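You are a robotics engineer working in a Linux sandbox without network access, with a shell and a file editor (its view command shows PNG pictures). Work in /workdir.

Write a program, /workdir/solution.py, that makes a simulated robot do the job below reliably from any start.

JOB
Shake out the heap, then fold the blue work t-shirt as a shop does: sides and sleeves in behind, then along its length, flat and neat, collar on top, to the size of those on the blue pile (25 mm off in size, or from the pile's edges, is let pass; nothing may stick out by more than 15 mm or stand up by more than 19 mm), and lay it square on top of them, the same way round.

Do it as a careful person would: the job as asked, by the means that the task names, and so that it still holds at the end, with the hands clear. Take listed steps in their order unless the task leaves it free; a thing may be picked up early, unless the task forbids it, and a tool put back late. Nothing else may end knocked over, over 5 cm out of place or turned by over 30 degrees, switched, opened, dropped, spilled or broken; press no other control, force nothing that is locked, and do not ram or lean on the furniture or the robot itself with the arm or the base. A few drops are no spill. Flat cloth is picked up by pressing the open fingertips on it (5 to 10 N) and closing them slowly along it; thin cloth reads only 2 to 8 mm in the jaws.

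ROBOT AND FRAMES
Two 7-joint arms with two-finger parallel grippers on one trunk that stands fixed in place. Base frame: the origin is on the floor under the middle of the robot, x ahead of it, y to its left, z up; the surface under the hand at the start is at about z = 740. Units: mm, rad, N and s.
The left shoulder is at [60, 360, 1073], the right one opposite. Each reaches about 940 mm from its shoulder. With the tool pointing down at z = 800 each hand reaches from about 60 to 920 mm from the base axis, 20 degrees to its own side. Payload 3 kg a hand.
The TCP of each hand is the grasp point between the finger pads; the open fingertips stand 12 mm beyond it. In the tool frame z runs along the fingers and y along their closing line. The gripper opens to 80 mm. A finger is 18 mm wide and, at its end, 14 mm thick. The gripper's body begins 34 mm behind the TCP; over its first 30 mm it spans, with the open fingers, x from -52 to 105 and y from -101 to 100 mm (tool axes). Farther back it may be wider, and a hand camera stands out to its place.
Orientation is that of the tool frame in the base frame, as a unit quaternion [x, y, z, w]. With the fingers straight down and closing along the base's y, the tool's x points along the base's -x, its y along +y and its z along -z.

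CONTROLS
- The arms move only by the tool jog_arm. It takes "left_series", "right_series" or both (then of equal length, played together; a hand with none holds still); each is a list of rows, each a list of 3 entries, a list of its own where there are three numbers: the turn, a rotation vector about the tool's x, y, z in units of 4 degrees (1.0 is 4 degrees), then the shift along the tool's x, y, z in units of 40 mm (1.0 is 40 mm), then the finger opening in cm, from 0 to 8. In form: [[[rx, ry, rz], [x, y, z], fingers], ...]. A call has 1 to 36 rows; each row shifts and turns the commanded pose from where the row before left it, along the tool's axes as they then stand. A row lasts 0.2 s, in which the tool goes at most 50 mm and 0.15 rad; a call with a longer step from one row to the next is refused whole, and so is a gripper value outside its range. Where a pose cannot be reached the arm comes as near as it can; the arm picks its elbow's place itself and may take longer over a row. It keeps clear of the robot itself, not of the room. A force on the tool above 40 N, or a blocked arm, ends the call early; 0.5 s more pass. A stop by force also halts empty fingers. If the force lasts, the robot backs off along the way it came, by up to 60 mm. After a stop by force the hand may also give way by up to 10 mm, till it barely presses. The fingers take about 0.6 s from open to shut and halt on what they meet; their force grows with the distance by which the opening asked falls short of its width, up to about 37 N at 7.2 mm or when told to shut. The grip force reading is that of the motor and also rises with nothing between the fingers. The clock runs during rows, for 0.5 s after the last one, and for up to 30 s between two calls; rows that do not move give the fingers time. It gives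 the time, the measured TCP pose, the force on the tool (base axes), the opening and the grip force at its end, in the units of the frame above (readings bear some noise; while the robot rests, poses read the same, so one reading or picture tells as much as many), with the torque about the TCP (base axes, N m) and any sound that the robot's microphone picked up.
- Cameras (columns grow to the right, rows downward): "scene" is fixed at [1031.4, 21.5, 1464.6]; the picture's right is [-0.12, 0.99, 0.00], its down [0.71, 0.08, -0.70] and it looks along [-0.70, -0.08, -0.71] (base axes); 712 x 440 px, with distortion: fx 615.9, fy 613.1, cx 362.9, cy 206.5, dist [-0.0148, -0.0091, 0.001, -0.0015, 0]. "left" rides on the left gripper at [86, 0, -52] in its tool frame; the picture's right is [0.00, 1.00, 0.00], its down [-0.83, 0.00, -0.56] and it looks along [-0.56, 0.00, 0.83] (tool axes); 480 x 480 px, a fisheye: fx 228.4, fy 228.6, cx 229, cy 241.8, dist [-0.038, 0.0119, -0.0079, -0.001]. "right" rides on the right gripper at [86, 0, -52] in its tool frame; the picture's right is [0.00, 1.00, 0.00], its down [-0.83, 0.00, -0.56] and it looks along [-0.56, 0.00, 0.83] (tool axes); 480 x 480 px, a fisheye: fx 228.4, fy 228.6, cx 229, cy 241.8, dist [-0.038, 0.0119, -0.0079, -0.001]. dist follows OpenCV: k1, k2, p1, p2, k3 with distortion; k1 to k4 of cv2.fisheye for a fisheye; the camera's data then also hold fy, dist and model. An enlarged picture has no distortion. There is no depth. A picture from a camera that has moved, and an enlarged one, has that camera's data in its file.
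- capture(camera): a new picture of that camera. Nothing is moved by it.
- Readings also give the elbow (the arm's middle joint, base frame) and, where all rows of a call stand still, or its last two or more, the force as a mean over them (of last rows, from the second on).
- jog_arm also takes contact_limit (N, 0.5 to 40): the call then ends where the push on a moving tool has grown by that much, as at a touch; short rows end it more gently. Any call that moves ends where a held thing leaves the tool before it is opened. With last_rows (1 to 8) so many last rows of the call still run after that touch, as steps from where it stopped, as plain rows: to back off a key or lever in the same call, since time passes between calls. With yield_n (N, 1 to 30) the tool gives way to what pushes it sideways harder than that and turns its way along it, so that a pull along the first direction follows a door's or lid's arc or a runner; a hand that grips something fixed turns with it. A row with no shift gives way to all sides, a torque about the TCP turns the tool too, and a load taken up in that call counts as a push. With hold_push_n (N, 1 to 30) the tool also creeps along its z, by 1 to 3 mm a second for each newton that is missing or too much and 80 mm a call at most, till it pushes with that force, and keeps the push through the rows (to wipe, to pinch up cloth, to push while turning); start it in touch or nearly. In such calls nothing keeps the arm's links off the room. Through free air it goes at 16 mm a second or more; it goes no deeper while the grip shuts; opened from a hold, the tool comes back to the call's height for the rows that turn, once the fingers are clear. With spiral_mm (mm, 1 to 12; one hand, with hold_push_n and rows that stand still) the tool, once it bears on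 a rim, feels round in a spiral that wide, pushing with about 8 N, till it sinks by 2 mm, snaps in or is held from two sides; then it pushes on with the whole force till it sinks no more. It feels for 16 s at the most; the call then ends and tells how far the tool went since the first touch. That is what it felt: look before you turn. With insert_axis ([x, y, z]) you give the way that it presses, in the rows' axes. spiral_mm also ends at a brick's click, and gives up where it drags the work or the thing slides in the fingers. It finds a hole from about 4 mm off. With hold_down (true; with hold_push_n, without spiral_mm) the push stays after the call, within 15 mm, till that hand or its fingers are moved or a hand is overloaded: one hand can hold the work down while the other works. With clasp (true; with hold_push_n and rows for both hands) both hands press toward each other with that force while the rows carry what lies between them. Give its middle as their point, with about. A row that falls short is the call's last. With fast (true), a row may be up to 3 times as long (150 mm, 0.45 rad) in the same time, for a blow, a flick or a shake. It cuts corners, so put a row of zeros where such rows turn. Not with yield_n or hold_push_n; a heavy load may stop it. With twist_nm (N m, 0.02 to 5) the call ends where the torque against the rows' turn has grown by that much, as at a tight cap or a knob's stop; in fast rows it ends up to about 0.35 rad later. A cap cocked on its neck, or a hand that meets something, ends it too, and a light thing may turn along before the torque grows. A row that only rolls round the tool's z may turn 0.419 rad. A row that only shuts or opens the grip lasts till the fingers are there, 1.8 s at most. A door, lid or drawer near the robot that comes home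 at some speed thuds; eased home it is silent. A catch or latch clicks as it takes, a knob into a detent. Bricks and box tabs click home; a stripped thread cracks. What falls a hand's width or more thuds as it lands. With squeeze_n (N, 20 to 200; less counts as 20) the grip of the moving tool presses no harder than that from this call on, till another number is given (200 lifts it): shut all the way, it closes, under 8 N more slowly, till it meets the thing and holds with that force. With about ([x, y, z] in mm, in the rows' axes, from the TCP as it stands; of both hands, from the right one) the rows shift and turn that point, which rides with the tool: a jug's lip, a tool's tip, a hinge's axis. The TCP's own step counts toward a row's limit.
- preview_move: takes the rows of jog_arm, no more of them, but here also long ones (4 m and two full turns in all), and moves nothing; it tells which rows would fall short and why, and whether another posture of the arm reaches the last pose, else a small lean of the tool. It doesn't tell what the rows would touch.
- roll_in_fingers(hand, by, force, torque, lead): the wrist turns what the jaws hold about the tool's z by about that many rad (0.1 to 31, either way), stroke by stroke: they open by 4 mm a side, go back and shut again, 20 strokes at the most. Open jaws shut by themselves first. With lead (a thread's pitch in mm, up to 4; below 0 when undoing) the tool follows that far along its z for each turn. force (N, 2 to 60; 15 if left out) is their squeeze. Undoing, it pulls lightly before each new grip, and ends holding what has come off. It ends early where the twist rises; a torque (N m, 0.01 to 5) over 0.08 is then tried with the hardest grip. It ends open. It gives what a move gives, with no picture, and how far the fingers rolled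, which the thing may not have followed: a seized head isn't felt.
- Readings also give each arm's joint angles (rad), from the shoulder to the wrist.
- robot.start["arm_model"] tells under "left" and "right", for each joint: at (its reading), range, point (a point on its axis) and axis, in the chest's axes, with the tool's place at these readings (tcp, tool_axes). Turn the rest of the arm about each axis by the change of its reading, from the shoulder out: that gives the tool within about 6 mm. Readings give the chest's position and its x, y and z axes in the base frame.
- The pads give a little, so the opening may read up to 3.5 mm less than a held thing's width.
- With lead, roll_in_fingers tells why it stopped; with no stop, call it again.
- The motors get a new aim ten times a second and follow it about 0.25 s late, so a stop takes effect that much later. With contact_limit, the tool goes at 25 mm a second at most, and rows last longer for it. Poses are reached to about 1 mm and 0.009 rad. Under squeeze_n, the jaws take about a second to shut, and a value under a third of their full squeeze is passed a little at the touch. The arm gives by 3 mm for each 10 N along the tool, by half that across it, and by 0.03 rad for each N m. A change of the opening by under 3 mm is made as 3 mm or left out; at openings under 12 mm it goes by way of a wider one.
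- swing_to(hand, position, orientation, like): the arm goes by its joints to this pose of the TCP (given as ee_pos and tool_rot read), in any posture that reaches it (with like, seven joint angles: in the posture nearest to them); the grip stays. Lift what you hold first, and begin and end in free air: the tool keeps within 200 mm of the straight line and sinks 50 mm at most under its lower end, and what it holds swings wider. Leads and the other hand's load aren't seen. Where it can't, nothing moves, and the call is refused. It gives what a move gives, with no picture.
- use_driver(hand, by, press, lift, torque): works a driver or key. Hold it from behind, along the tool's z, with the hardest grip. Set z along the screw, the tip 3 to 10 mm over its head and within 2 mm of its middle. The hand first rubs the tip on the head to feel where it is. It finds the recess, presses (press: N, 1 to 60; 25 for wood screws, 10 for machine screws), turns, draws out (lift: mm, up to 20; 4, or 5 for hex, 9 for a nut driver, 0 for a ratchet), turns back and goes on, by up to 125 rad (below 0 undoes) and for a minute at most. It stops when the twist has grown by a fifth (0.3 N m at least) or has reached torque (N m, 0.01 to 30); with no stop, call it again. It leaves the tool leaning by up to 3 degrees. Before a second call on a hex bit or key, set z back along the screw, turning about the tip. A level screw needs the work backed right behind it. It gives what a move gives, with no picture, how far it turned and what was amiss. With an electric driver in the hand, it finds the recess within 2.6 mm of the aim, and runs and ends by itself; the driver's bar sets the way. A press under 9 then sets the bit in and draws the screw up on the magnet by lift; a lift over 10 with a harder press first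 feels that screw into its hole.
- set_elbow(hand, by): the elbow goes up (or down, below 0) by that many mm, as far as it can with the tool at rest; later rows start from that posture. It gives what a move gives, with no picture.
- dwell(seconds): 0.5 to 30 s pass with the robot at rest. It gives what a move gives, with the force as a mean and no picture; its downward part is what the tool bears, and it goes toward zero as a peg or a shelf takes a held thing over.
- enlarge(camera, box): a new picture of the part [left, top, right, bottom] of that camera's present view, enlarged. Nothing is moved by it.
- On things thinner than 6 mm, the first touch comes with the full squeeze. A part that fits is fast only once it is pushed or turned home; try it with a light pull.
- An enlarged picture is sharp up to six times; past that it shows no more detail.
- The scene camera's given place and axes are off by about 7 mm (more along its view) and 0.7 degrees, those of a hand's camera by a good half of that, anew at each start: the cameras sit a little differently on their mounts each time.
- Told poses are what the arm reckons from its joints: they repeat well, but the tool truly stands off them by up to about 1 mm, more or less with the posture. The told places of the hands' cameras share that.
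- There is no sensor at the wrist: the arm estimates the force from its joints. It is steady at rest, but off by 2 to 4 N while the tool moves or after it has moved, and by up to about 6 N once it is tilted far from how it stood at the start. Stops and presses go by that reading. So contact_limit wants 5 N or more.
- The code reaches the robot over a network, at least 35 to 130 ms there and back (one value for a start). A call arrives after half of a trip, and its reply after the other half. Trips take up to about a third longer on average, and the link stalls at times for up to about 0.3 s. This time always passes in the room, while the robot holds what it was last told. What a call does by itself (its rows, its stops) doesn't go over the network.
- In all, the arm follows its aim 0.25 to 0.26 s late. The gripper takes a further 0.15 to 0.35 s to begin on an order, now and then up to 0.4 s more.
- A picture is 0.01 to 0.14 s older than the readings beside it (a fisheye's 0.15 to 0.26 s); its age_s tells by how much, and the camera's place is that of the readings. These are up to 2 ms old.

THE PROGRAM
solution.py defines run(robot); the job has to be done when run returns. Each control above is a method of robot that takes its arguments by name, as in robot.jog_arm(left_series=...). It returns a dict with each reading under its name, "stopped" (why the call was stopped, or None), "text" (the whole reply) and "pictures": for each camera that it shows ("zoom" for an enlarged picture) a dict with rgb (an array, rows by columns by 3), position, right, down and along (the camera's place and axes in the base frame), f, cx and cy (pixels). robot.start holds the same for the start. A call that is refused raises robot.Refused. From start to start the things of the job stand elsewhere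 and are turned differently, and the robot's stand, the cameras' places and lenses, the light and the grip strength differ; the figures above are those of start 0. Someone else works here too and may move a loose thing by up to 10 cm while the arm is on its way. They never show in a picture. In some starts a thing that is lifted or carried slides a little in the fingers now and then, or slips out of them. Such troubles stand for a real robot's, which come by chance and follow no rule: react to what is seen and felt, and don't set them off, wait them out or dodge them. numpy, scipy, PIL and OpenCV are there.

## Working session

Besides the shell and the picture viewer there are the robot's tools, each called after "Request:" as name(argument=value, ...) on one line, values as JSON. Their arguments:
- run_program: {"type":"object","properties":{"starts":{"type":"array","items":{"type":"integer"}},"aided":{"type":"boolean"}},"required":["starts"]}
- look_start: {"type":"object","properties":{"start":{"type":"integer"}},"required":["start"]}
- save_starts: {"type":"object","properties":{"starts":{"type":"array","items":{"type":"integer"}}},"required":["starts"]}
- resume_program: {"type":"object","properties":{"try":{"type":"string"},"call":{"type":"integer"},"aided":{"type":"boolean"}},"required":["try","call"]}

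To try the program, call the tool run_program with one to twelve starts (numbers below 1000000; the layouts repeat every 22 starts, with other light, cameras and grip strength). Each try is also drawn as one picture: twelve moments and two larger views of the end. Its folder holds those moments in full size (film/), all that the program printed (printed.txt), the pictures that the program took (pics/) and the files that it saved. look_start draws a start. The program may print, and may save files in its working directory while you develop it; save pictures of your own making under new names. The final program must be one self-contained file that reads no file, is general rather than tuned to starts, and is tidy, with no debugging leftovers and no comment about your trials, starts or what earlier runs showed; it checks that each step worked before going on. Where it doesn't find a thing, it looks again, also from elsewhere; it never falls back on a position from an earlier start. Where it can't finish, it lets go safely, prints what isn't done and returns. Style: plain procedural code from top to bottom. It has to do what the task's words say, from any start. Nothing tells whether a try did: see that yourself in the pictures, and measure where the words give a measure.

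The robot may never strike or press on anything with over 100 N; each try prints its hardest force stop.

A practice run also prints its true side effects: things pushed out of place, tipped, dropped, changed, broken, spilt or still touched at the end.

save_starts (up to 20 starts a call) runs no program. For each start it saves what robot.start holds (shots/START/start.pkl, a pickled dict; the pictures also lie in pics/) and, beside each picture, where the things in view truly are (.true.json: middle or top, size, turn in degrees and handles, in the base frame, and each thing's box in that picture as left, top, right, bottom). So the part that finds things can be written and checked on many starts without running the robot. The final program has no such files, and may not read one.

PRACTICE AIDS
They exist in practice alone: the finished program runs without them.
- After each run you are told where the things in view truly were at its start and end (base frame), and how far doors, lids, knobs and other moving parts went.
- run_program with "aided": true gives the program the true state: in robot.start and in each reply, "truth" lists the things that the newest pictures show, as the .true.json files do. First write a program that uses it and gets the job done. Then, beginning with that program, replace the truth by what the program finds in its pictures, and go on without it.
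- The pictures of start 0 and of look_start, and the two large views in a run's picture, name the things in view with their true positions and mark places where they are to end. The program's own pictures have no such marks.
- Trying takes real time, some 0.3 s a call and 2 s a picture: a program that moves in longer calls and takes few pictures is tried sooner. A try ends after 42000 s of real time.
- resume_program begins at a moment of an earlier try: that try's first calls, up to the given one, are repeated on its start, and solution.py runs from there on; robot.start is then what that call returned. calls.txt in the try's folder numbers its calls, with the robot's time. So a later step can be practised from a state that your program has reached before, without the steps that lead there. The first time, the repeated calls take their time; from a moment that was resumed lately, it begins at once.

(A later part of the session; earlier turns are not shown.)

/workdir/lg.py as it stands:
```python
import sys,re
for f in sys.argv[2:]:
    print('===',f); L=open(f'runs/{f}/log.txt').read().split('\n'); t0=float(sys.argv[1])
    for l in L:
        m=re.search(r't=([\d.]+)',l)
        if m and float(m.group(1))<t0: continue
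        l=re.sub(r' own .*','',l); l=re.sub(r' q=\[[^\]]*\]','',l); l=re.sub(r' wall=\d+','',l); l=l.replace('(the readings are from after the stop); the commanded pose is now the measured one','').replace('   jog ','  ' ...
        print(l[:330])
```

View /workdir/m.png

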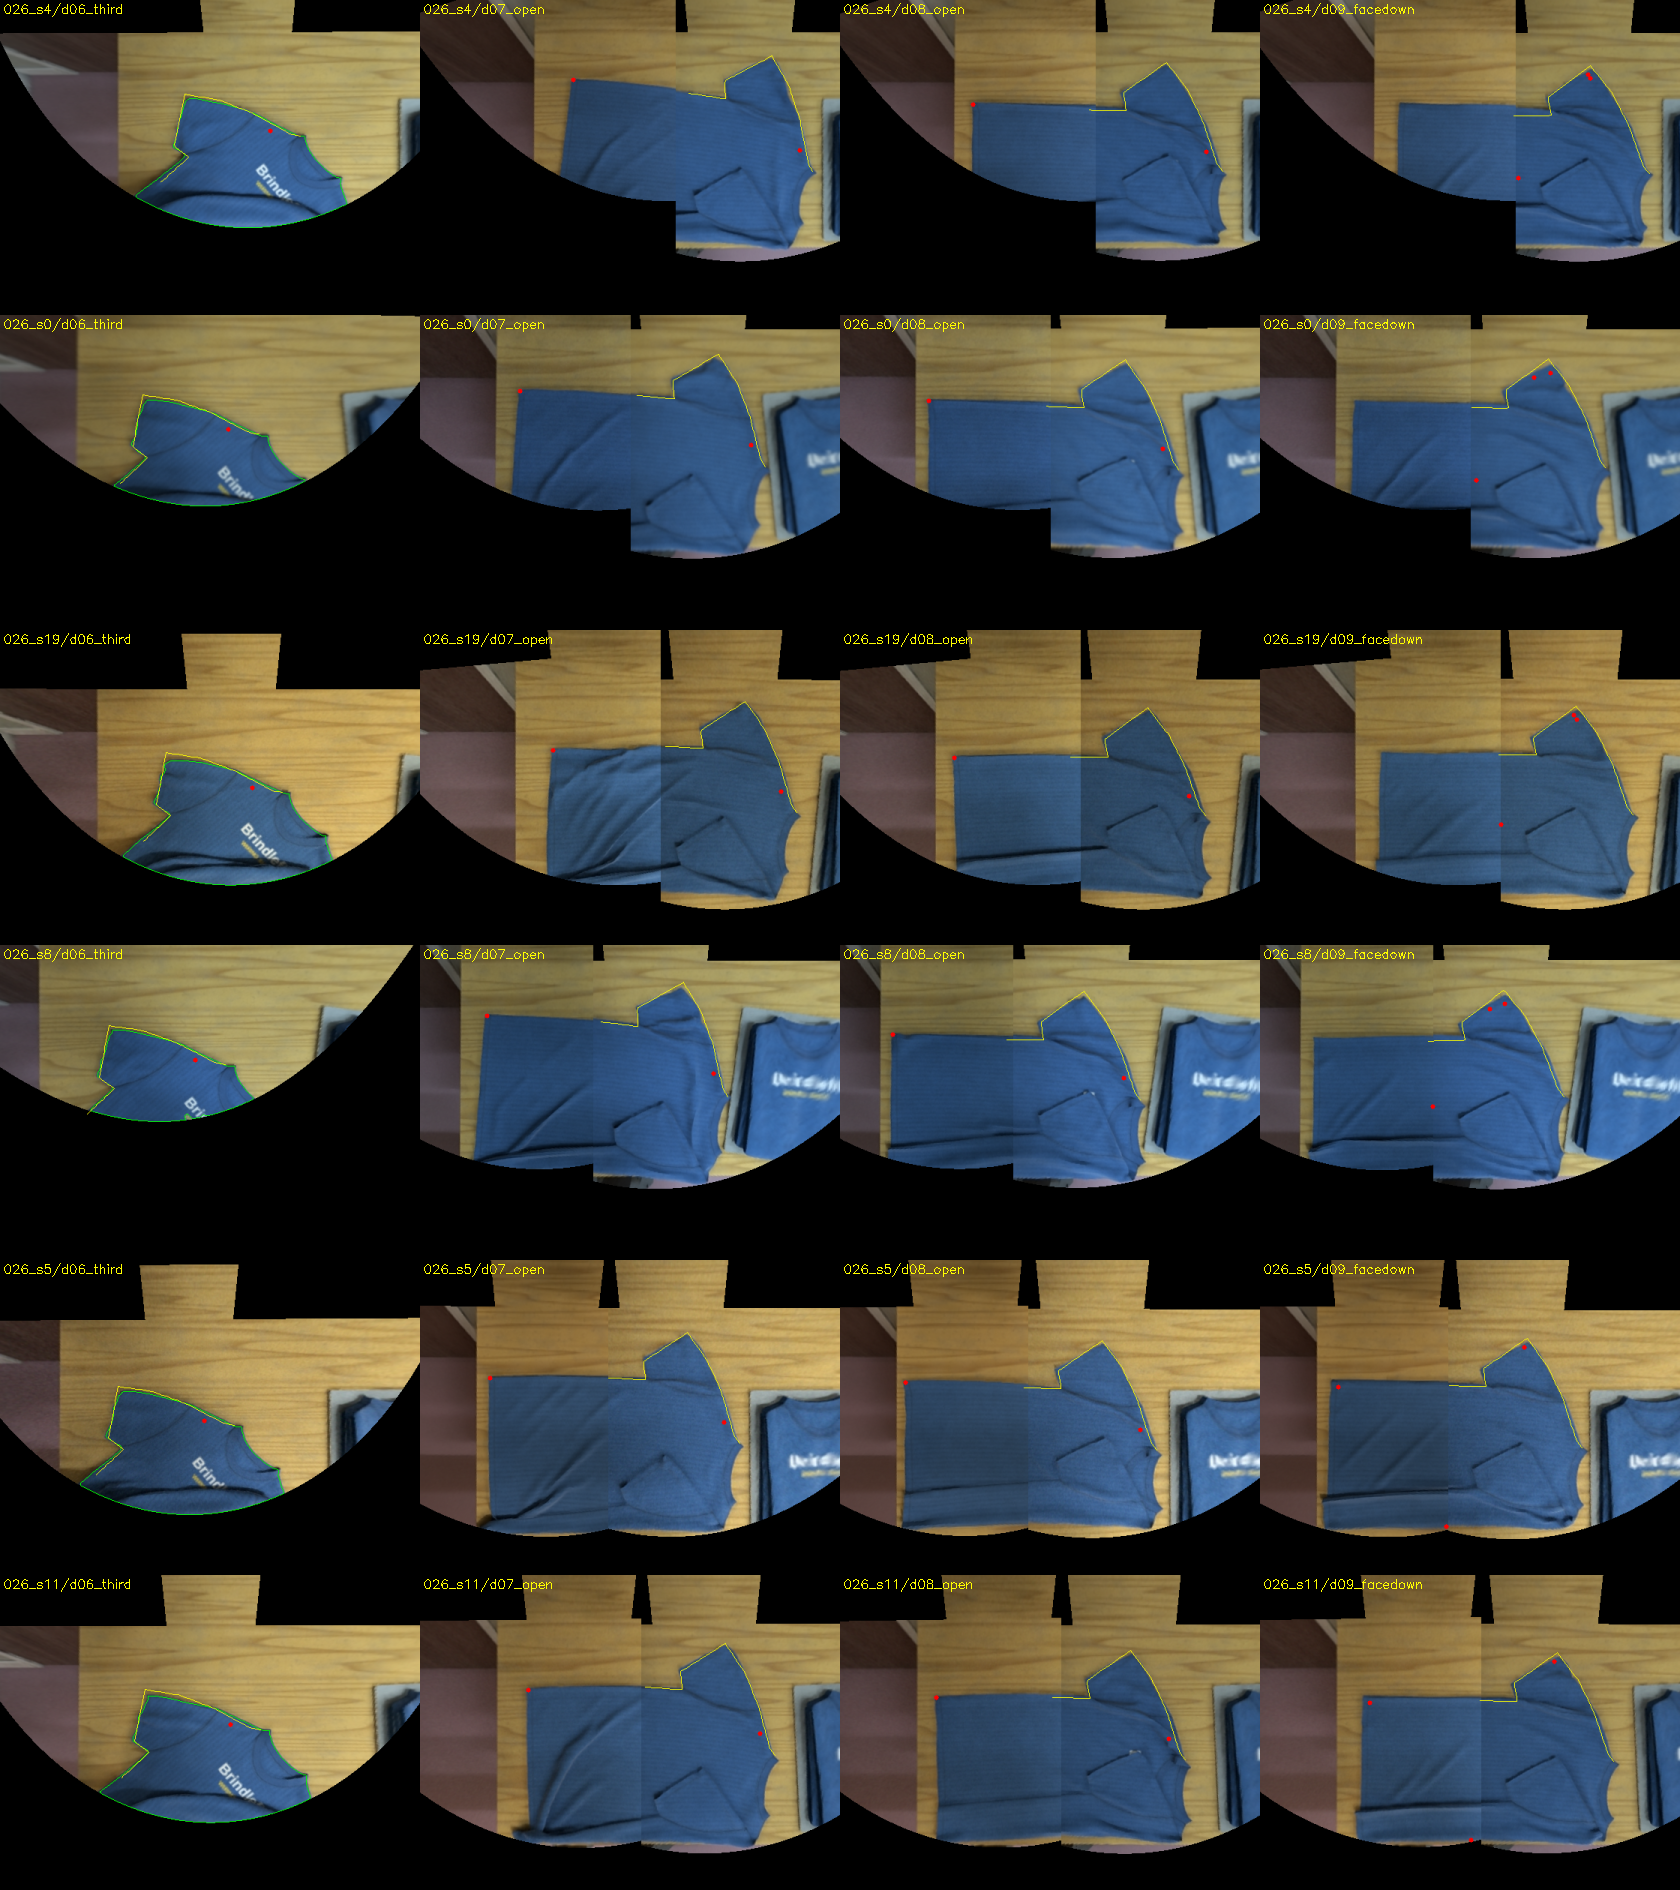

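```bash
cd /workdir && python3 lg.py 135 026_start5 026_start11 | grep -vE "rows=[34] \| [lr] \[[0-9]+,-?[0-9]+,99[0-9]\]" | cut -c1-230
```

```text
=== 026_start5
  t=136.8 rows=4 | l [319,187,764] err=[-1,-1,-2] 0.6deg F=[-1,-1,-2] w=29.6 | r [319,-421,764] err=[-1,0,-2] 0.3deg F=[0,0,0] w=29.9 
  t=138.1 rows=3 | l [320,208,854] err=[0,-1,-2] 0.7deg F=[1,0,-1] w=29.6 | r [320,-446,853] err=[0,0,-3] 0.2deg F=[0,0,1] w=30.3 
  t=140.5 rows=9 | l [642,48,1104] err=[-1,-1,2] 0.3deg F=[-1,1,0] w=79.6 | r [643,-292,1102] err=[0,-1,0] 0.4deg F=[-1,1,0] w=79.9 
[print] t=140.5 area=76.0
[facedown] t=140.5 fit=[454.1,188.8,-91.6] miss=3.7 hemwidth=386.6 armpit=372.8 crease=[300.1,-115.7] up=-90.0
  t=143.3 rows=9 | l [673,172,757] err=[0,-1,0] 0.3deg F=[-1,-1,0] w=44.5 | r [780,-321,758] err=[2,2,1] 0.4deg F=[-2,-1,0] w=44.9 
  t=152.4 rows=0 | l [674,170,755] err=[1,-2,-2] 0.5deg F=[2,1,8] w=4.4 | r [780,-321,754] err=[2,2,-2] 0.4deg F=[-2,2,8] w=3.7 
[pinched] t=152.4
  t=155.4 rows=12 | l [516,172,766] err=[0,0,-4] 0.5deg F=[1,0,1] w=4.4 | r [424,-322,765] err=[-1,1,-5] 0.3deg F=[-1,0,1] w=3.4 
  t=161.7 rows=4 | l [516,172,766] err=[0,0,-4] 0.5deg F=[0,0,1] w=24.5 | r [425,-323,765] err=[-1,1,-5] 0.3deg F=[-2,0,1] w=23.5 
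  t=163.5 rows=4 | l [480,172,856] err=[0,0,-4] 0.4deg F=[-1,0,-1] w=24.5 | r [389,-323,854] err=[-1,0,-6] 0.4deg F=[-1,1,-1] w=23.5 
  t=165.7 rows=8 | r [520,-519,1054] err=[0,1,2] 0.6deg F=[-2,1,-1] w=79.6 
  t=167.9 rows=8 | l [500,72,993] err=[0,0,1] 0.1deg F=[0,1,-1] w=79.9 
[views] t=174.0 true=[([465,-664,777],2.0),([482,-658,757],-1.0)]
  t=175.8 rows=5 | l [563,32,1102] err=[0,0,0] 0.2deg F=[-1,2,1] w=79.9 | r [561,-307,1102] err=[-2,1,0] 0.5deg F=[-1,-1,1] w=79.6 
[strip] t=175.8 widths=[268.3,274.3,280.3,286.3,278.3,278.1,282.2,284.3] length=692.2 crease=[314.3,-113.2] up=-90.8
  t=177.4 rows=3 | l [564,184,952] err=[0,0,0] 0.3deg F=[0,-1,-1] w=50.0 
  t=180.3 rows=10 | r [344,198,759] err=[1,-1,-1] 0.3deg F=[-1,1,0] w=49.6 | l [563,185,760] err=[0,1,0] 0.5deg F=[0,0,-1] w=50.0 
  t=183.2 rows=0 | r [345,198,756] err=[2,0,-4] 0.2deg F=[-1,0,3] w=11.2 | l [563,184,757] err=[0,0,-3] 0.3deg F=[-1,-2,2] w=12.6 !! stopped in row 6 (right hand): the held thing left the tool; the commanded pose is now the measur
  t=189.3 rows=0 | r [346,198,756] err=[0,0,0] 0.2deg F=[-2,1,8] w=3.1 | l [564,183,757] err=[0,-1,0] 0.3deg F=[-2,-1,9] w=6.1 
[pinched] t=189.3
  t=192.6 rows=9 | l [560,284,1078] err=[1,-1,-4] 0.6deg F=[0,0,-1] w=4.8 | r [343,285,1078] err=[0,0,-4] 0.3deg F=[-1,1,-1] w=3.1 
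[drawn] t=192.6 short=25.0 y=285 height=330
  t=193.8 rows=2 | l [559,311,1082] err=[0,1,0] 0.3deg F=[0,0,0] w=4.8 | r [343,310,1081] err=[0,0,-1] 0.4deg F=[-1,0,-1] w=3.1 
[drawn] t=193.8 short=13.0 y=310.0 height=330.0
  t=195.0 rows=2 | l [559,322,1082] err=[0,-1,0] 0.4deg F=[0,0,-2] w=4.8 | r [342,324,1083] err=[-1,1,1] 0.4deg F=[-1,1,-1] w=3.1 
[drawn] t=195.0 short=-1.0 y=323.0 height=330.0
  t=197.4 rows=7 | l [561,76,942] err=[1,0,0] 0.5deg F=[0,-1,0] w=4.8 | r [344,75,943] err=[1,-1,1] 0.3deg F=[-1,1,-1] w=3.1 
[aim] t=197.4 near=[335.0,-124.7] far=[613.3,-133.3] top=-154.0
  t=200.2 rows=9 | l [584,-91,777] err=[1,0,1] 0.2deg F=[-2,-1,1] w=4.8 | r [367,-83,776] err=[0,1,0] 0.2deg F=[-2,1,-1] w=3.1 
  t=206.4 rows=4 | l [584,-90,778] err=[1,0,2] 0.2deg F=[0,0,1] w=29.9 | r [367,-83,776] err=[0,1,0] 0.2deg F=[-2,0,-2] w=30.3 
  t=208.7 rows=4 | l [584,-135,867] err=[2,0,1] 0.2deg F=[2,-1,-1] w=29.9 | r [366,-129,866] err=[0,0,0] 0.2deg F=[-2,1,-1] w=30.3 
[folded] t=208.7
  t=211.6 rows=6 | l [581,-76,946] err=[-1,-1,0] 0.1deg F=[-1,-2,-1] w=29.9 | r [560,-480,1052] err=[0,0,0] 0.2deg F=[0,0,0] w=79.9 
  t=213.2 rows=4 | l [552,-7,1052] err=[0,0,0] 0.2deg F=[0,-1,1] w=79.9 
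[packet] t=213.2 size=[365.2,289.2] widths=[294.2,288.3,284.2,286.3,286.2,290.1,292.3,296.4] ends=[344.0,328.2] up=-90.9
[views] t=221.4 true=[([465,-664,777],2.0),([482,-658,757],-1.0)]
  t=223.1 rows=4 | l [480,301,1081] err=[0,1,-1] 0.4deg F=[-1,0,0] w=79.9 
  t=227.7 rows=0 | r [534,-664,1089] err=[0,0,0] 0.0deg F=[0,1,-1] w=79.9 
  t=228.9 rows=3 | r [534,-664,1089] err=[0,0,0] 0.1deg F=[0,1,-1] w=79.9 
[pile] t=228.9 centre=[462.2,-664.1] yaw=1.3 size=[346.6,274.9] true=[([465,-664,777],2.0),([482,-658,757],-1.0),([472,-660,744],0.0)]
  t=230.3 rows=3 | r [535,-664,1089] err=[0,0,0] 0.1deg F=[0,0,0] w=79.9 
[pile] t=230.3 centre=[461.0,-664.4] yaw=1.5 size=[344.8,274.6] true=[([465,-664,777],2.0),([482,-658,757],-1.0),([472,-660,744],0.0)]
  t=233.1 rows=6 | r [467,-853,910] err=[1,2,1] 0.7deg F=[-1,0,0] w=79.9 
  t=235.3 rows=4 | r [464,-855,769] err=[-2,-1,-1] 0.3deg F=[-2,0,1] w=79.9 
  t=236.5 rows=1 | r [464,-855,756] err=[-2,-1,-1] 0.2deg F=[-1,0,0] w=79.9 
  t=240.4 rows=16 | r [454,-574,756] err=[-3,-1,0] 0.6deg F=[-2,1,-1] w=79.9 
  t=241.6 rows=3 | r [454,-574,929] err=[-2,-1,0] 0.3deg F=[-2,0,0] w=79.9 
  t=244.0 rows=8 | r [533,-378,1089] err=[-1,0,0] 0.3deg F=[-1,0,-1] w=79.9 
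[pile] t=244.0 centre=[460.0,-382.0] yaw=-0.0 size=[342.0,274.0] true=[([465,-382,777],0.0),([482,-379,757],-3.0),([471,-378,744],-1.0)]
[pushed] t=244.0 off=[-0.5,-3.5] yaw=-0.0 home_yaw=1.3
  t=247.2 rows=8 | l [344,-119,762] err=[-1,1,0] 0.4deg F=[-3,0,0] w=63.9 | r [587,-117,762] err=[1,-1,0] 0.4deg F=[-1,1,3] w=63.6 
  t=256.0 rows=0 | l [345,-119,757] err=[0,1,-5] 0.3deg F=[0,-1,9] w=7.5 | r [587,-115,760] err=[1,0,-2] 0.2deg F=[0,1,8] w=7.1 
[pinched] t=256.0
  t=262.3 rows=27 | l [272,-262,1129] err=[0,1,-3] 0.3deg F=[-2,-1,-1] w=3.4 | r [272,-500,1128] err=[-1,1,-4] 0.2deg F=[-2,2,-1] w=6.1 
[over] t=262.3
  t=267.7 rows=23 | l [590,-266,815] err=[0,-3,2] 0.4deg F=[-4,1,1] w=3.4 | r [590,-501,814] err=[0,0,1] 0.4deg F=[-2,0,1] w=6.5 
[down] t=267.7
  t=273.9 rows=4 | l [590,-266,814] err=[0,-2,1] 0.4deg F=[-2,0,0] w=30.3 | r [590,-501,814] err=[-1,0,1] 0.2deg F=[0,2,-2] w=30.3 
  t=275.5 rows=4 | l [635,-265,933] err=[-1,-1,0] 0.5deg F=[-1,0,-2] w=30.3 | r [635,-500,933] err=[0,0,0] 0.3deg F=[-2,0,1] w=30.3 
  t=278.0 rows=7 | l [481,250,1084] err=[1,0,2] 0.3deg F=[-1,-2,-1] w=79.9 
  t=280.2 rows=8 | r [519,-283,993] err=[-1,-1,1] 0.4deg F=[-1,2,1] w=79.9 
[views] t=287.3 true=[([465,-382,777],0.0),([482,-379,757],-3.0)]
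  t=288.9 rows=4 | r [532,-382,1082] err=[-1,0,0] 0.1deg F=[-2,-1,0] w=79.9 
[printed] t=288.9 short=[14.2,-11.6] turn=-1.0 true=[([465,-382,777],0.0),([482,-379,757],-3.0),([471,-378,744],-1.0)]
  t=291.1 rows=4 | r [571,-470,829] err=[0,1,0] 0.6deg F=[-2,0,0] w=13.9 
  t=291.9 rows=1 | r [571,-471,813] err=[0,0,0] 0.4deg F=[-1,0,1] w=13.9 
  t=294.5 rows=0 | r [587,-471,808] err=[17,0,-5] 0.6deg F=[-4,0,3] w=13.9 
  t=296.3 rows=2 | r [588,-470,878] err=[1,1,0] 0.2deg F=[-2,0,0] w=13.9 
  t=297.9 rows=4 | r [572,-271,829] err=[1,0,0] 0.1deg F=[-1,0,0] w=13.9 
  t=298.8 rows=1 | r [570,-271,813] err=[0,0,0] 0.5deg F=[-1,0,1] w=13.9 
  t=301.4 rows=0 | r [587,-272,805] err=[17,-1,-8] 0.5deg F=[-2,-1,0] w=13.9 
  t=302.4 rows=2 | r [588,-272,878] err=[0,0,-1] 0.2deg F=[-1,0,-1] w=13.9 
  t=304.1 rows=5 | r [533,-382,1082] err=[0,-1,0] 0.4deg F=[-1,0,0] w=79.9 
[printed] t=304.1 short=[10.3,-8.5] turn=0.0 true=[([465,-382,777],0.0),([482,-379,757],-3.0),([471,-378,744],-1.0)]
  t=305.8 rows=4 | r [574,-475,830] err=[-1,-1,1] 0.1deg F=[-1,2,0] w=13.9 
  t=306.6 rows=1 | r [574,-474,813] err=[0,0,0] 0.1deg F=[-1,1,0] w=13.9 
  t=309.2 rows=0 | r [587,-474,808] err=[12,0,-5] 0.2deg F=[-4,1,4] w=13.6 
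  t=310.2 rows=2 | r [587,-474,878] err=[1,0,-1] 0.1deg F=[-1,0,-1] w=13.9 
  t=312.2 rows=3 | r [573,-274,829] err=[-1,0,0] 0.1deg F=[-2,1,-1] w=13.9 
  t=313.8 rows=1 | r [575,-274,814] err=[0,0,1] 0.1deg F=[-2,1,0] w=13.9 
  t=316.5 rows=0 | r [588,-274,804] err=[13,0,-9] 0.2deg F=[-4,0,4] w=13.9 
  t=317.6 rows=2 | r [588,-274,878] err=[0,0,-1] 0.5deg F=[-1,0,-1] w=13.9 
  t=319.2 rows=5 | r [533,-383,1082] err=[0,-1,0] 0.3deg F=[-1,0,0] w=79.9 
[printed] t=319.2 short=[4.9,-8.1] turn=-0.3 true=[([465,-382,777],0.0),([482,-379,757],-3.0),([471,-378,744],-1.0)]
[views] t=327.0 true=[([465,-382,777],0.0),([482,-379,757],-3.0)]
  t=328.6 rows=3 | r [311,-453,854] err=[1,-1,0] 0.5deg F=[-2,0,2] w=79.9 
  t=336.6 rows=132 | r [351,-311,833] err=[1,1,0] 0.5deg F=[-2,1,1] w=79.9 
  t=344.4 rows=132 | r [399,-313,854] err=[-1,-1,0] 0.4deg F=[-2,0,-2] w=79.9 
  t=352.3 rows=132 | r [521,-312,832] err=[1,0,-1] 0.4deg F=[-2,1,0] w=79.9 
  t=357.7 rows=132 | r [574,-452,854] err=[-1,0,0] 0.2deg F=[-2,0,0] w=79.9 
  t=358.7 rows=2 | r [575,-453,953] err=[0,-1,-1] 0.1deg F=[-1,0,0] w=79.9 
[views] t=366.0 true=[([465,-382,777],0.0),([482,-379,757],-3.0)]
  t=367.6 rows=4 | r [533,-382,1119] err=[0,0,0] 0.1deg F=[-3,0,0] w=79.9 
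[pile] t=367.6 centre=[454.1,-391.0] yaw=0.1 size=[330.1,276.0] true=[([465,-382,777],0.0),([482,-379,757],-3.0),([471,-378,744],-1.0)]
  t=371.9 rows=0 | r [453,-200,939] err=[0,0,0] 0.0deg F=[-2,1,1] w=79.9 
  t=372.7 rows=1 | r [455,-201,939] err=[1,0,0] 0.3deg F=[-1,0,1] w=79.9 
  t=374.5 rows=5 | r [455,-202,770] err=[1,-1,0] 0.2deg F=[-1,0,0] w=79.9 
  t=375.7 rows=1 | r [454,-202,756] err=[0,-1,0] 0.2deg F=[0,0,1] w=79.9 
  t=379.6 rows=16 | r [452,-471,757] err=[1,-1,1] 0.4deg F=[-2,0,-1] w=79.9 
  t=381.2 rows=4 | r [451,-470,960] err=[0,-1,1] 0.2deg F=[-1,0,0] w=79.9 
  t=385.4 rows=0 | r [535,-664,1119] err=[0,0,0] 0.0deg F=[-1,0,0] w=79.9 
  t=386.7 rows=3 | r [535,-664,1119] err=[0,0,0] 0.4deg F=[-2,0,1] w=79.9 
[pile] t=386.7 centre=[465.4,-679.0] yaw=4.9 size=[328.9,276.4] true=[([475,-670,777],5.0),([490,-660,757],2.0),([481,-665,744],4.0)]
[pushed] t=386.7 off=[3.2,-14.9] yaw=4.9 home_yaw=1.3
  t=388.3 rows=4 | l [480,359,1082] err=[0,-1,0] 0.2deg F=[0,-2,-1] w=79.9 | r [480,-360,1081] err=[0,0,-1] 0.4deg F=[-1,0,-1] w=79.9 
[end] t=388.3 true=[([475,-670,777],5.0),([490,-660,757],2.0)]

=== 026_start11
  t=137.3 rows=8 | l [644,-38,1102] err=[1,1,0] 0.2deg F=[0,-2,0] w=79.8 | r [643,-380,1102] err=[0,-1,0] 0.4deg F=[2,-1,-1] w=79.8 
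[print] t=137.3 area=0.0
[facedown] t=137.3 fit=[450.3,103.5,-90.9] miss=4.7 hemwidth=378.2 armpit=371.6 crease=[303.5,-181.3] up=-90.6
  t=139.8 rows=9 | l [670,88,757] err=[-1,0,0] 0.2deg F=[-1,0,0] w=44.9 | r [781,-402,758] err=[0,2,1] 0.4deg F=[0,-1,0] w=44.9 
  t=147.9 rows=0 | l [670,88,755] err=[-1,-1,-2] 0.3deg F=[-2,-1,8] w=3.9 | r [782,-403,754] err=[1,2,-3] 0.2deg F=[-1,1,8] w=3.5 
[pinched] t=147.9
  t=150.9 rows=12 | l [535,91,765] err=[0,1,-5] 0.2deg F=[-1,-1,2] w=3.9 | r [428,-400,766] err=[-2,1,-4] 0.3deg F=[2,0,0] w=3.2 
  t=152.6 rows=4 | l [534,91,764] err=[0,1,-6] 0.2deg F=[-2,0,1] w=23.9 | r [429,-402,766] err=[-1,0,-4] 0.3deg F=[1,0,-1] w=24.4 
  t=154.5 rows=4 | l [498,91,855] err=[-1,1,-5] 0.2deg F=[-2,0,-1] w=23.9 | r [394,-401,856] err=[-1,0,-4] 0.1deg F=[1,0,-1] w=24.4 
  t=156.6 rows=8 | r [521,-520,1051] err=[1,0,-1] 0.5deg F=[-2,1,-2] w=79.6 
  t=158.8 rows=8 | l [505,-15,992] err=[1,-1,0] 0.3deg F=[-2,-1,-2] w=80.0 
[views] t=164.3 true=[([523,-785,777],4.0),([539,-776,757],1.0)]
  t=167.0 rows=0 | r [567,-394,1102] err=[0,0,0] 0.0deg F=[-1,-1,0] w=79.6 
  t=168.4 rows=4 | l [567,-54,1102] err=[0,0,0] 0.2deg F=[-2,-1,-2] w=80.0 | r [568,-394,1102] err=[0,0,0] 0.2deg F=[0,0,0] w=79.6 
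[strip] t=168.4 widths=[274.5,278.5,282.3,284.5,284.5,282.5,288.5,284.5] length=684.3 crease=[313.2,-210.4] up=-91.3
  t=169.7 rows=3 | l [571,98,952] err=[0,0,0] 0.4deg F=[-1,0,0] w=49.7 
  t=172.2 rows=10 | r [344,108,759] err=[-1,-1,-1] 0.1deg F=[0,-1,0] w=49.7 | l [570,100,759] err=[-1,2,-1] 0.6deg F=[0,0,2] w=49.7 
  t=176.0 rows=0 | r [346,108,756] err=[1,-1,-4] 0.4deg F=[-2,-1,8] w=3.5 | l [570,98,757] err=[-1,0,-3] 0.6deg F=[-2,0,8] w=4.4 
[pinched] t=176.0
  t=179.5 rows=10 | l [560,294,1078] err=[2,-1,-4] 0.7deg F=[-1,-2,-2] w=4.1 | r [337,294,1079] err=[1,-1,-3] 0.4deg F=[-1,-2,-1] w=3.2 
[drawn] t=179.5 short=35.0 y=295.0 height=330.0
  t=181.3 rows=2 | l [558,331,1082] err=[-1,1,0] 0.3deg F=[-2,0,-1] w=4.1 | r [335,330,1081] err=[-1,0,-1] 0.4deg F=[1,-2,-1] w=3.2 
[drawn] t=181.3 short=7.0 y=330.0 height=330.0
  t=184.3 rows=8 | l [559,77,942] err=[1,-1,0] 0.2deg F=[-2,1,-1] w=4.1 | r [336,78,942] err=[0,0,0] 0.5deg F=[0,-1,-2] w=3.2 
[aim] t=184.3 near=[327.2,-113.0] far=[601.3,-117.3] top=-152.0
  t=186.9 rows=9 | l [577,-75,777] err=[1,0,1] 0.3deg F=[0,0,0] w=3.9 | r [354,-70,775] err=[0,1,-1] 0.4deg F=[0,1,-1] w=3.2 
  t=193.0 rows=4 | l [576,-75,777] err=[0,0,1] 0.3deg F=[0,-1,0] w=29.9 | r [354,-70,776] err=[0,1,0] 0.4deg F=[0,1,-1] w=30.1 
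  t=196.1 rows=4 | l [576,-120,866] err=[1,0,0] 0.3deg F=[-2,-1,-1] w=29.9 | r [353,-117,865] err=[0,-1,-1] 0.5deg F=[-1,-2,-1] w=30.1 
[folded] t=196.1
  t=198.0 rows=6 | l [575,-60,946] err=[-1,0,0] 0.2deg F=[0,0,0] w=29.9 | r [561,-479,1052] err=[1,1,0] 0.7deg F=[-2,-2,0] w=80.0 
  t=199.4 rows=4 | l [540,7,1052] err=[0,0,0] 0.2deg F=[-1,0,-1] w=80.0 
[packet] t=199.4 size=[353.0,284.0] widths=[283.9,282.4,280.7,282.7,284.2,286.2,286.4,286.7] ends=[330.2,326.5] up=-91.8
[views] t=205.8 true=[([523,-785,777],4.0),([539,-776,757],1.0)]
  t=207.5 rows=4 | l [479,300,1082] err=[-1,0,0] 0.4deg F=[-3,0,1] w=80.0 
  t=211.4 rows=0 | r [593,-786,1089] err=[0,0,0] 0.0deg F=[0,0,-1] w=80.0 
  t=212.5 rows=3 | r [593,-786,1089] err=[0,0,0] 0.1deg F=[0,0,-1] w=80.0 
[pile] t=212.5 centre=[519.1,-786.0] yaw=3.7 size=[348.1,277.1] true=[([523,-785,777],4.0),([539,-776,757],1.0),([530,-780,744],3.0)]
  t=213.8 rows=3 | r [592,-787,1088] err=[0,-1,-1] 0.5deg F=[0,0,0] w=80.0 
[pile] t=213.8 centre=[519.3,-786.1] yaw=3.6 size=[347.8,277.2] true=[([523,-785,777],4.0),([539,-776,757],1.0),([530,-780,744],3.0)]
  t=216.0 rows=7 | r [521,-976,909] err=[-1,1,0] 0.4deg F=[-1,-2,0] w=80.0 
  t=217.3 rows=4 | r [522,-976,772] err=[1,0,2] 0.2deg F=[0,0,0] w=80.0 
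  t=218.6 rows=1 | r [522,-976,756] err=[1,0,0] 0.3deg F=[0,-2,1] w=80.0 
  t=223.5 rows=22 | r [506,-564,757] err=[2,0,1] 0.2deg F=[1,0,-1] w=80.0 
  t=224.7 rows=3 | r [506,-565,929] err=[1,0,0] 0.2deg F=[0,-2,-1] w=80.0 
  t=227.0 rows=9 | r [558,-371,1090] err=[0,-1,1] 0.2deg F=[-1,-1,-1] w=80.0 
[pile] t=227.0 centre=[490.7,-376.5] yaw=6.2 size=[348.3,276.5] true=[([495,-375,777],6.0),([509,-363,757],4.0),([501,-370,744],5.0)]
[pushed] t=227.0 off=[5.5,-5.8] yaw=6.2 home_yaw=3.7
  t=230.3 rows=8 | l [344,-100,762] err=[3,1,0] 0.3deg F=[-2,3,6] w=63.2 | r [571,-103,762] err=[-1,0,0] 0.2deg F=[0,0,4] w=63.9 
  t=234.2 rows=0 | l [344,-100,760] err=[3,1,-2] 0.4deg F=[-1,1,6] w=15.4 | r [571,-101,760] err=[0,2,-2] 0.3deg F=[0,1,3] w=16.3 !! stopped in row 6 (left hand): the held thing left the tool; the commanded pose is now the measure
  t=240.2 rows=0 | l [344,-100,760] err=[0,0,0] 0.1deg F=[-2,3,8] w=8.5 | r [572,-100,759] err=[0,2,0] 0.3deg F=[-1,0,8] w=8.5 
[pinched] t=240.2
  t=247.3 rows=27 | l [291,-282,1121] err=[0,2,-3] 0.1deg F=[0,0,-1] w=7.1 | r [315,-509,1123] err=[0,1,-1] 0.6deg F=[0,0,-2] w=4.4 
[over] t=247.3
  t=252.4 rows=22 | l [600,-251,814] err=[1,0,1] 0.2deg F=[-2,1,2] w=7.1 | r [624,-476,814] err=[0,0,1] 0.3deg F=[0,-1,2] w=4.6 
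[down] t=252.4
  t=259.4 rows=4 | l [598,-252,813] err=[-1,-1,0] 0.2deg F=[1,0,0] w=30.1 | r [624,-476,814] err=[0,0,1] 0.3deg F=[0,-1,0] w=30.6 
  t=260.9 rows=4 | l [643,-247,933] err=[-1,-1,0] 0.3deg F=[0,1,0] w=30.1 | r [669,-471,934] err=[0,0,1] 0.4deg F=[0,0,1] w=30.6 
  t=263.3 rows=7 | l [480,251,1080] err=[0,1,-2] 0.6deg F=[-1,1,1] w=80.0 
  t=265.5 rows=8 | r [551,-277,993] err=[0,-1,1] 0.3deg F=[-1,0,0] w=80.0 
[views] t=270.8 true=[([495,-375,777],6.0),([509,-363,757],4.0)]
  t=272.2 rows=4 | r [564,-377,1082] err=[1,0,0] 0.1deg F=[0,0,0] w=80.0 
[printed] t=272.2 short=[14.5,-20.5] turn=-7.9 true=[([495,-375,777],6.0),([509,-363,757],4.0),([501,-370,744],5.0)]
  t=273.6 rows=4 | r [608,-442,830] err=[0,2,1] 0.4deg F=[1,-1,1] w=14.3 
  t=274.3 rows=1 | r [608,-444,812] err=[-1,-1,-1] 0.4deg F=[-1,-2,2] w=14.3 
  t=276.9 rows=0 | r [625,-442,808] err=[17,1,-4] 0.4deg F=[-3,-1,3] w=14.3 
  t=278.0 rows=2 | r [625,-442,878] err=[0,1,-1] 0.6deg F=[-1,-1,0] w=14.3 
  t=279.3 rows=4 | r [586,-243,832] err=[0,1,3] 0.4deg F=[0,0,0] w=14.3 
  t=280.3 rows=1 | r [587,-246,812] err=[0,-2,-1] 0.5deg F=[0,-1,2] w=14.3 
  t=282.9 rows=0 | r [604,-244,809] err=[17,0,-4] 0.6deg F=[-2,0,3] w=14.5 
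  t=283.8 rows=2 | r [604,-244,878] err=[0,1,0] 0.2deg F=[1,0,0] w=14.3 
  t=285.3 rows=5 | r [564,-377,1082] err=[0,-1,0] 0.4deg F=[1,0,-1] w=80.0 
[printed] t=285.3 short=[8.6,-19.6] turn=-6.5 true=[([495,-375,777],6.0),([509,-363,757],4.0),([501,-370,744],5.0)]
  t=286.8 rows=4 | r [615,-443,829] err=[0,0,0] 0.4deg F=[-1,-1,2] w=14.7 
  t=288.1 rows=1 | r [614,-444,812] err=[-1,0,0] 0.3deg F=[0,0,2] w=11.7 
  t=290.6 rows=0 | r [624,-443,809] err=[10,1,-4] 0.4deg F=[-1,-1,2] w=13.8 
  t=291.7 rows=2 | r [625,-442,879] err=[0,0,0] 0.2deg F=[1,-1,0] w=13.8 
  t=293.6 rows=3 | r [592,-246,830] err=[-1,-1,1] 0.4deg F=[1,0,0] w=13.8 
  t=295.1 rows=1 | r [593,-243,813] err=[1,1,0] 0.6deg F=[1,0,1] w=13.8 
  t=297.6 rows=0 | r [605,-242,808] err=[12,2,-5] 0.5deg F=[-4,0,2] w=13.8 
  t=298.6 rows=2 | r [604,-242,877] err=[-1,0,-2] 0.3deg F=[1,-1,-2] w=13.8 
  t=300.1 rows=5 | r [563,-376,1083] err=[0,1,1] 0.2deg F=[-1,-1,-1] w=79.6 
[printed] t=300.1 short=[5.3,-18.5] turn=-5.5 true=[([495,-375,777],6.0),([509,-363,757],4.0),([501,-370,744],5.0)]
[views] t=306.7 true=[([495,-375,777],6.0),([509,-363,757],4.0)]
  t=307.9 rows=3 | r [350,-462,855] err=[0,0,1] 0.3deg F=[0,0,1] w=79.6 
  t=315.9 rows=132 | r [374,-319,832] err=[0,0,-1] 0.5deg F=[0,0,-1] w=79.6 
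  t=323.7 rows=132 | r [423,-313,854] err=[-1,0,0] 0.3deg F=[2,-2,-1] w=79.6 
  t=331.4 rows=132 | r [544,-301,833] err=[1,0,0] 0.3deg F=[0,-1,2] w=79.6 
  t=336.7 rows=132 | r [612,-434,854] err=[-1,0,0] 0.1deg F=[0,0,0] w=79.6 
  t=337.7 rows=2 | r [613,-434,954] err=[0,0,0] 0.1deg F=[1,-1,-2] w=79.6 
[views] t=344.3 true=[([495,-375,777],6.0),([509,-363,757],4.0)]
  t=345.7 rows=4 | r [564,-376,1119] err=[0,0,0] 0.2deg F=[-1,-2,0] w=79.6 
[pile] t=345.7 centre=[490.1,-378.5] yaw=2.9 size=[330.3,285.2] true=[([495,-375,777],6.0),([509,-363,757],4.0),([501,-370,744],5.0)]
  t=350.0 rows=0 | r [480,-189,939] err=[0,0,0] 0.0deg F=[1,-1,-2] w=79.6 
  t=350.7 rows=1 | r [480,-189,940] err=[0,0,1] 0.2deg F=[1,-1,-2] w=79.6 
  t=352.4 rows=5 | r [481,-189,770] err=[1,0,0] 0.4deg F=[0,-1,1] w=79.6 
  t=353.5 rows=1 | r [480,-188,756] err=[0,0,0] 0.2deg F=[-1,0,0] w=79.6 
  t=358.4 rows=22 | r [502,-591,755] err=[1,0,-1] 0.4deg F=[1,-2,-1] w=79.6 
  t=359.8 rows=4 | r [500,-591,957] err=[-1,1,-2] 0.4deg F=[0,0,-1] w=79.6 
  t=363.2 rows=0 | r [592,-787,1119] err=[0,0,0] 0.0deg F=[0,1,0] w=79.6 
  t=364.4 rows=3 | r [592,-785,1119] err=[0,1,0] 0.4deg F=[0,1,0] w=79.6 
[pile] t=364.4 centre=[517.2,-794.0] yaw=2.7 size=[331.5,285.2] true=[([522,-790,777],7.0),([537,-778,757],4.0),([528,-785,744],5.0)]
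[pushed] t=364.4 off=[-2.0,-8.0] yaw=2.7 home_yaw=3.7
  t=367.1 rows=6 | l [481,358,1082] err=[1,-2,0] 0.3deg F=[-2,-1,-1] w=80.0 | r [481,-361,1080] err=[1,-1,-2] 0.3deg F=[0,-1,0] w=79.6 
[end] t=367.1 true=[]
```

```bash
cd /workdir && python3 - <<'E'
import pickle,glob,numpy as np,os
from scipy.spatial.transform import Rotation as R
for s in sorted(int(os.path.basename(d)) for d in glob.glob('shots/*')):
    st=pickle.load(open(f'shots/{s}/start.pkl','rb')); out=f"{s:2d}"
    for h in ('left','right'):
        p=st['pictures'][h]; Q=R.from_quat(st[h+'_tool_rot']).inv()
        a=Q.apply(p['along']); out+=f" | {np.round(Q.apply(np.array(p['position'])-st[h+'_ee_pos']))} tilt {np.degrees(np.arctan2(-a[0],a[2])):.0f} r{np.round(Q.apply(p['right']),1)} f{p['f']:.0f} {p['rgb'].shape[:2]} {p.get('model')}"
    print(out)
E
python3 hm.py runs/026_start11/views_strip0.pkl runs/026_start11/views_packet.pkl; cp m.png a.png; python3 hm.py runs/026_start5/views_strip0.pkl runs/026_start5/views_packet.pkl;  python3 -c "
import cv2,numpy as np
cv2.imwrite('m2.png',cv2.resize(np.hstack([cv2.imread('a.png'),cv2.imread('m.png')]),None,fx=0.72,fy=0.72,interpolation=cv2.INTER_AREA))"; python3 hm.py runs/026_start11/views_pile?.pkl; cp m.png a.png; python3 hm.py runs/026_start5/views_pile?.pkl;  python3 -c "
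import cv2,numpy as np
cv2.imwrite('m.png',cv2.resize(np.hstack([cv2.imread('a.png'),cv2.imread('m.png')]),None,fx=0.72,fy=0.72,interpolation=cv2.INTER_AREA))"; for s in 11 5; do grep -E "^\[(views|pinched|over|down|facedown|aim|folded)" runs/026_start$s/log.txt | tail -13 | sed -E 's/ wall=[0-9]+//; s/ (true|fit|near)=.*own/ own/' | cut -c1-200; done
```

```text
 0 | [ 88.   0. -52.] tilt 34 r[-0.  1. -0.] f228 (480, 480) fisheye | [ 87.   1. -51.] tilt 34 r[ 0.  1. -0.] f228 (480, 480) fisheye
 1 | [ 88.  -0. -52.] tilt 34 r[ 0.  1. -0.] f228 (480, 480) fisheye | [ 87.   1. -51.] tilt 34 r[ 0.  1. -0.] f228 (480, 480) fisheye
 2 | [ 88.   0. -52.] tilt 34 r[-0.  1.  0.] f228 (480, 480) fisheye | [ 87.   1. -51.] tilt 34 r[-0.  1.  0.] f228 (480, 480) fisheye
 3 | [ 88.   0. -52.] tilt 34 r[-0.  1. -0.] f228 (480, 480) fisheye | [ 87.   1. -51.] tilt 34 r[ 0.  1. -0.] f228 (480, 480) fisheye
 4 | [ 88.   0. -52.] tilt 34 r[ 0.  1. -0.] f228 (480, 480) fisheye | [ 85.   1. -49.] tilt 34 r[0. 1. 0.] f228 (480, 480) fisheye
 5 | [ 88.   0. -52.] tilt 34 r[-0.  1.  0.] f228 (480, 480) fisheye | [ 86.   0. -52.] tilt 34 r[-0.  1. -0.] f228 (480, 480) fisheye
 6 | [ 89.   0. -52.] tilt 34 r[ 0.  1. -0.] f228 (480, 480) fisheye | [ 87.   0. -51.] tilt 34 r[ 0.  1. -0.] f228 (480, 480) fisheye
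 7 | [ 88.  -0. -52.] tilt 34 r[ 0.  1. -0.] f228 (480, 480) fisheye | [ 86.   1. -52.] tilt 34 r[-0.  1. -0.] f228 (480, 480) fisheye
 8 | [ 88.   0. -52.] tilt 34 r[-0.  1.  0.] f228 (480, 480) fisheye | [ 87.   1. -51.] tilt 34 r[-0.  1.  0.] f228 (480, 480) fisheye
 9 | [ 88.  -0. -52.] tilt 34 r[-0.  1.  0.] f228 (480, 480) fisheye | [ 87.   0. -51.] tilt 34 r[0. 1. 0.] f228 (480, 480) fisheye
10 | [ 88.  -0. -52.] tilt 34 r[ 0.  1. -0.] f228 (480, 480) fisheye | [ 87.   0. -51.] tilt 34 r[ 0.  1. -0.] f228 (480, 480) fisheye
11 | [ 89.   0. -52.] tilt 34 r[-0.  1.  0.] f228 (480, 480) fisheye | [ 87.   1. -51.] tilt 34 r[-0.  1.  0.] f228 (480, 480) fisheye
12 | [ 88.   0. -52.] tilt 34 r[-0.  1.  0.] f228 (480, 480) fisheye | [ 87.   1. -52.] tilt 34 r[-0.  1.  0.] f228 (480, 480) fisheye
13 | [ 89.   0. -52.] tilt 34 r[-0.  1.  0.] f228 (480, 480) fisheye | [ 86.   1. -51.] tilt 34 r[-0.  1. -0.] f228 (480, 480) fisheye
14 | [ 88.   0. -52.] tilt 34 r[-0.  1.  0.] f228 (480, 480) fisheye | [ 87.   0. -51.] tilt 34 r[0. 1. 0.] f228 (480, 480) fisheye
15 | [ 88.  -0. -52.] tilt 34 r[-0.  1.  0.] f228 (480, 480) fisheye | [ 87.   1. -51.] tilt 34 r[0. 1. 0.] f228 (480, 480) fisheye
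16 | [ 88.   0. -52.] tilt 34 r[0. 1. 0.] f228 (480, 480) fisheye | [ 87.   1. -51.] tilt 34 r[ 0.  1. -0.] f228 (480, 480) fisheye
17 | [ 86.  -0. -49.] tilt 34 r[0. 1. 0.] f228 (480, 480) fisheye | [ 87.   1. -51.] tilt 34 r[-0.  1. -0.] f228 (480, 480) fisheye
18 | [ 88.   0. -52.] tilt 34 r[-0.  1. -0.] f228 (480, 480) fisheye | [ 86.   1. -52.] tilt 34 r[-0.  1. -0.] f228 (480, 480) fisheye
19 | [ 88.   0. -52.] tilt 34 r[-0.  1.  0.] f228 (480, 480) fisheye | [ 87.   0. -51.] tilt 34 r[-0.  1.  0.] f228 (480, 480) fisheye
20 | [ 88.   0. -52.] tilt 34 r[-0.  1.  0.] f228 (480, 480) fisheye | [ 86.   1. -51.] tilt 34 r[ 0.  1. -0.] f228 (480, 480) fisheye
21 | [ 88.   0. -52.] tilt 34 r[-0.  1.  0.] f228 (480, 480) fisheye | [ 87.   0. -51.] tilt 34 r[-0.  1.  0.] f228 (480, 480) fisheye
22 | [ 88.   0. -52.] tilt 34 r[-0.  1. -0.] f228 (480, 480) fisheye | [ 86.   0. -52.] tilt 34 r[0. 1. 0.] f228 (480, 480) fisheye
23 | [ 88.   0. -52.] tilt 34 r[ 0.  1. -0.] f228 (480, 480) fisheye | [ 88.   1. -50.] tilt 34 r[ 0.  1. -0.] f228 (480, 480) fisheye
44 | [ 88.   0. -52.] tilt 34 r[-0.  1. -0.] f228 (480, 480) fisheye | [ 87.   1. -51.] tilt 34 r[-0.  1. -0.] f228 (480, 480) fisheye
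45 | [ 88.   0. -52.] tilt 34 r[ 0.  1. -0.] f228 (480, 480) fisheye | [ 86.   0. -51.] tilt 34 r[ 0.  1. -0.] f228 (480, 480) fisheye
[facedown] t=137.3 own [[387, 123, 748], [678, 103, 742], [777, -436, 744], [509, -425, 749]] neck [437, -545, 742] top 763.0 open 0.75
[pinched] t=147.9 own [[402, 123, 748], [670, 93, 742], [782, -429, 755], [517, -422, 749]] neck [448, -543, 742] top 763.0 open 0.75
[views] t=164.3 own [[401, 123, 748], [515, 96, 758], [422, -430, 754], [517, -422, 745]] neck [448, -543, 742] top 784.0 open 0.54
[pinched] t=176.0 own [[375, 124, 767], [520, 110, 760], [422, -419, 754], [517, -412, 745]] neck [448, -537, 742] top 784.0 open 0.53
[aim] t=184.3 own [[374, 87, 952], [510, 72, 946], [428, -14, 754], [523, -5, 745]] neck [455, -132, 742] top 957.0 open 0.3
[folded] t=196.1 own [[397, -103, 760], [527, -96, 746], [427, -17, 753], [523, -8, 745]] neck [455, -132, 742] top 781.0 open 0.3
[views] t=205.8 own [[397, -103, 760], [527, -96, 746], [427, -17, 753], [523, -8, 745]] neck [455, -132, 742] top 781.0 open 0.3
[pinched] t=240.2 own [[398, -100, 775], [526, -104, 745], [427, -28, 752], [522, -15, 745]] neck [449, -129, 744] top 776.0 open 0.28
[over] t=247.3 own [[300, -339, 1127], [291, -467, 1102], [299, -376, 981], [306, -433, 978]] neck [254, -374, 1084] top 1128.0 open 0.07
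[down] t=252.4 own [[628, -298, 827], [605, -438, 818], [502, -358, 800], [496, -416, 797]] neck [571, -348, 834] top 868.0 open 0.26
[views] t=270.8 own [[639, -313, 802], [622, -431, 808], [502, -358, 800], [496, -417, 796]] neck [634, -354, 794] top 830.0 open 0.27
[views] t=306.7 own [[640, -314, 802], [628, -434, 800], [502, -358, 800], [497, -417, 796]] neck [640, -350, 792] top 828.0 open 0.28
[views] t=344.3 own [[640, -314, 802], [628, -435, 801], [503, -357, 796], [497, -418, 796]] neck [640, -351, 792] top 818.0 open 0.28
[facedown] t=140.5 own [[381, 208, 747], [676, 187, 742], [777, -354, 746], [505, -338, 750]] neck [432, -466, 742] top 764.0 open 0.76
[pinched] t=152.4 own [[399, 208, 747], [674, 176, 741], [787, -351, 750], [517, -335, 751]] neck [444, -463, 742] top 764.0 open 0.75
[views] t=174.0 own [[398, 208, 747], [494, 176, 759], [418, -352, 758], [517, -336, 745]] neck [444, -463, 742] top 772.0 open 0.54
[pinched] t=189.3 own [[393, 221, 755], [504, 194, 761], [419, -341, 758], [518, -326, 745]] neck [444, -453, 742] top 772.0 open 0.53
[aim] t=197.4 own [[397, 82, 949], [527, 34, 926], [428, -31, 758], [527, -14, 745]] neck [455, -143, 742] top 958.0 open 0.31
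[folded] t=208.7 own [[424, -113, 757], [556, -88, 750], [428, -36, 753], [527, -16, 745]] neck [455, -143, 742] top 784.0 open 0.29
[views] t=221.4 own [[424, -113, 757], [556, -88, 750], [428, -36, 753], [527, -16, 745]] neck [455, -143, 742] top 784.0 open 0.29
[pinched] t=256.0 own [[426, -116, 754], [554, -93, 748], [428, -42, 753], [527, -23, 745]] neck [452, -144, 749] top 787.0 open 0.27
[over] t=262.3 own [[345, -466, 834], [266, -467, 1089], [268, -379, 971], [322, -312, 905]] neck [239, -362, 1105] top 1138.0 open 0.09
[down] t=267.7 own [[369, -478, 789], [561, -469, 800], [450, -376, 816], [393, -316, 788]] neck [598, -376, 813] top 860.0 open 0.24
[views] t=287.3 own [[369, -478, 789], [560, -468, 799], [448, -376, 818], [393, -316, 788]] neck [600, -382, 789] top 858.0 open 0.24
[views] t=327.0 own [[369, -478, 789], [560, -469, 799], [449, -375, 816], [394, -316, 788]] neck [605, -380, 789] top 860.0 open 0.25
[views] t=366.0 own [[369, -478, 789], [557, -470, 799], [449, -373, 806], [392, -316, 788]] neck [604, -380, 789] top 837.0 open 0.25
```

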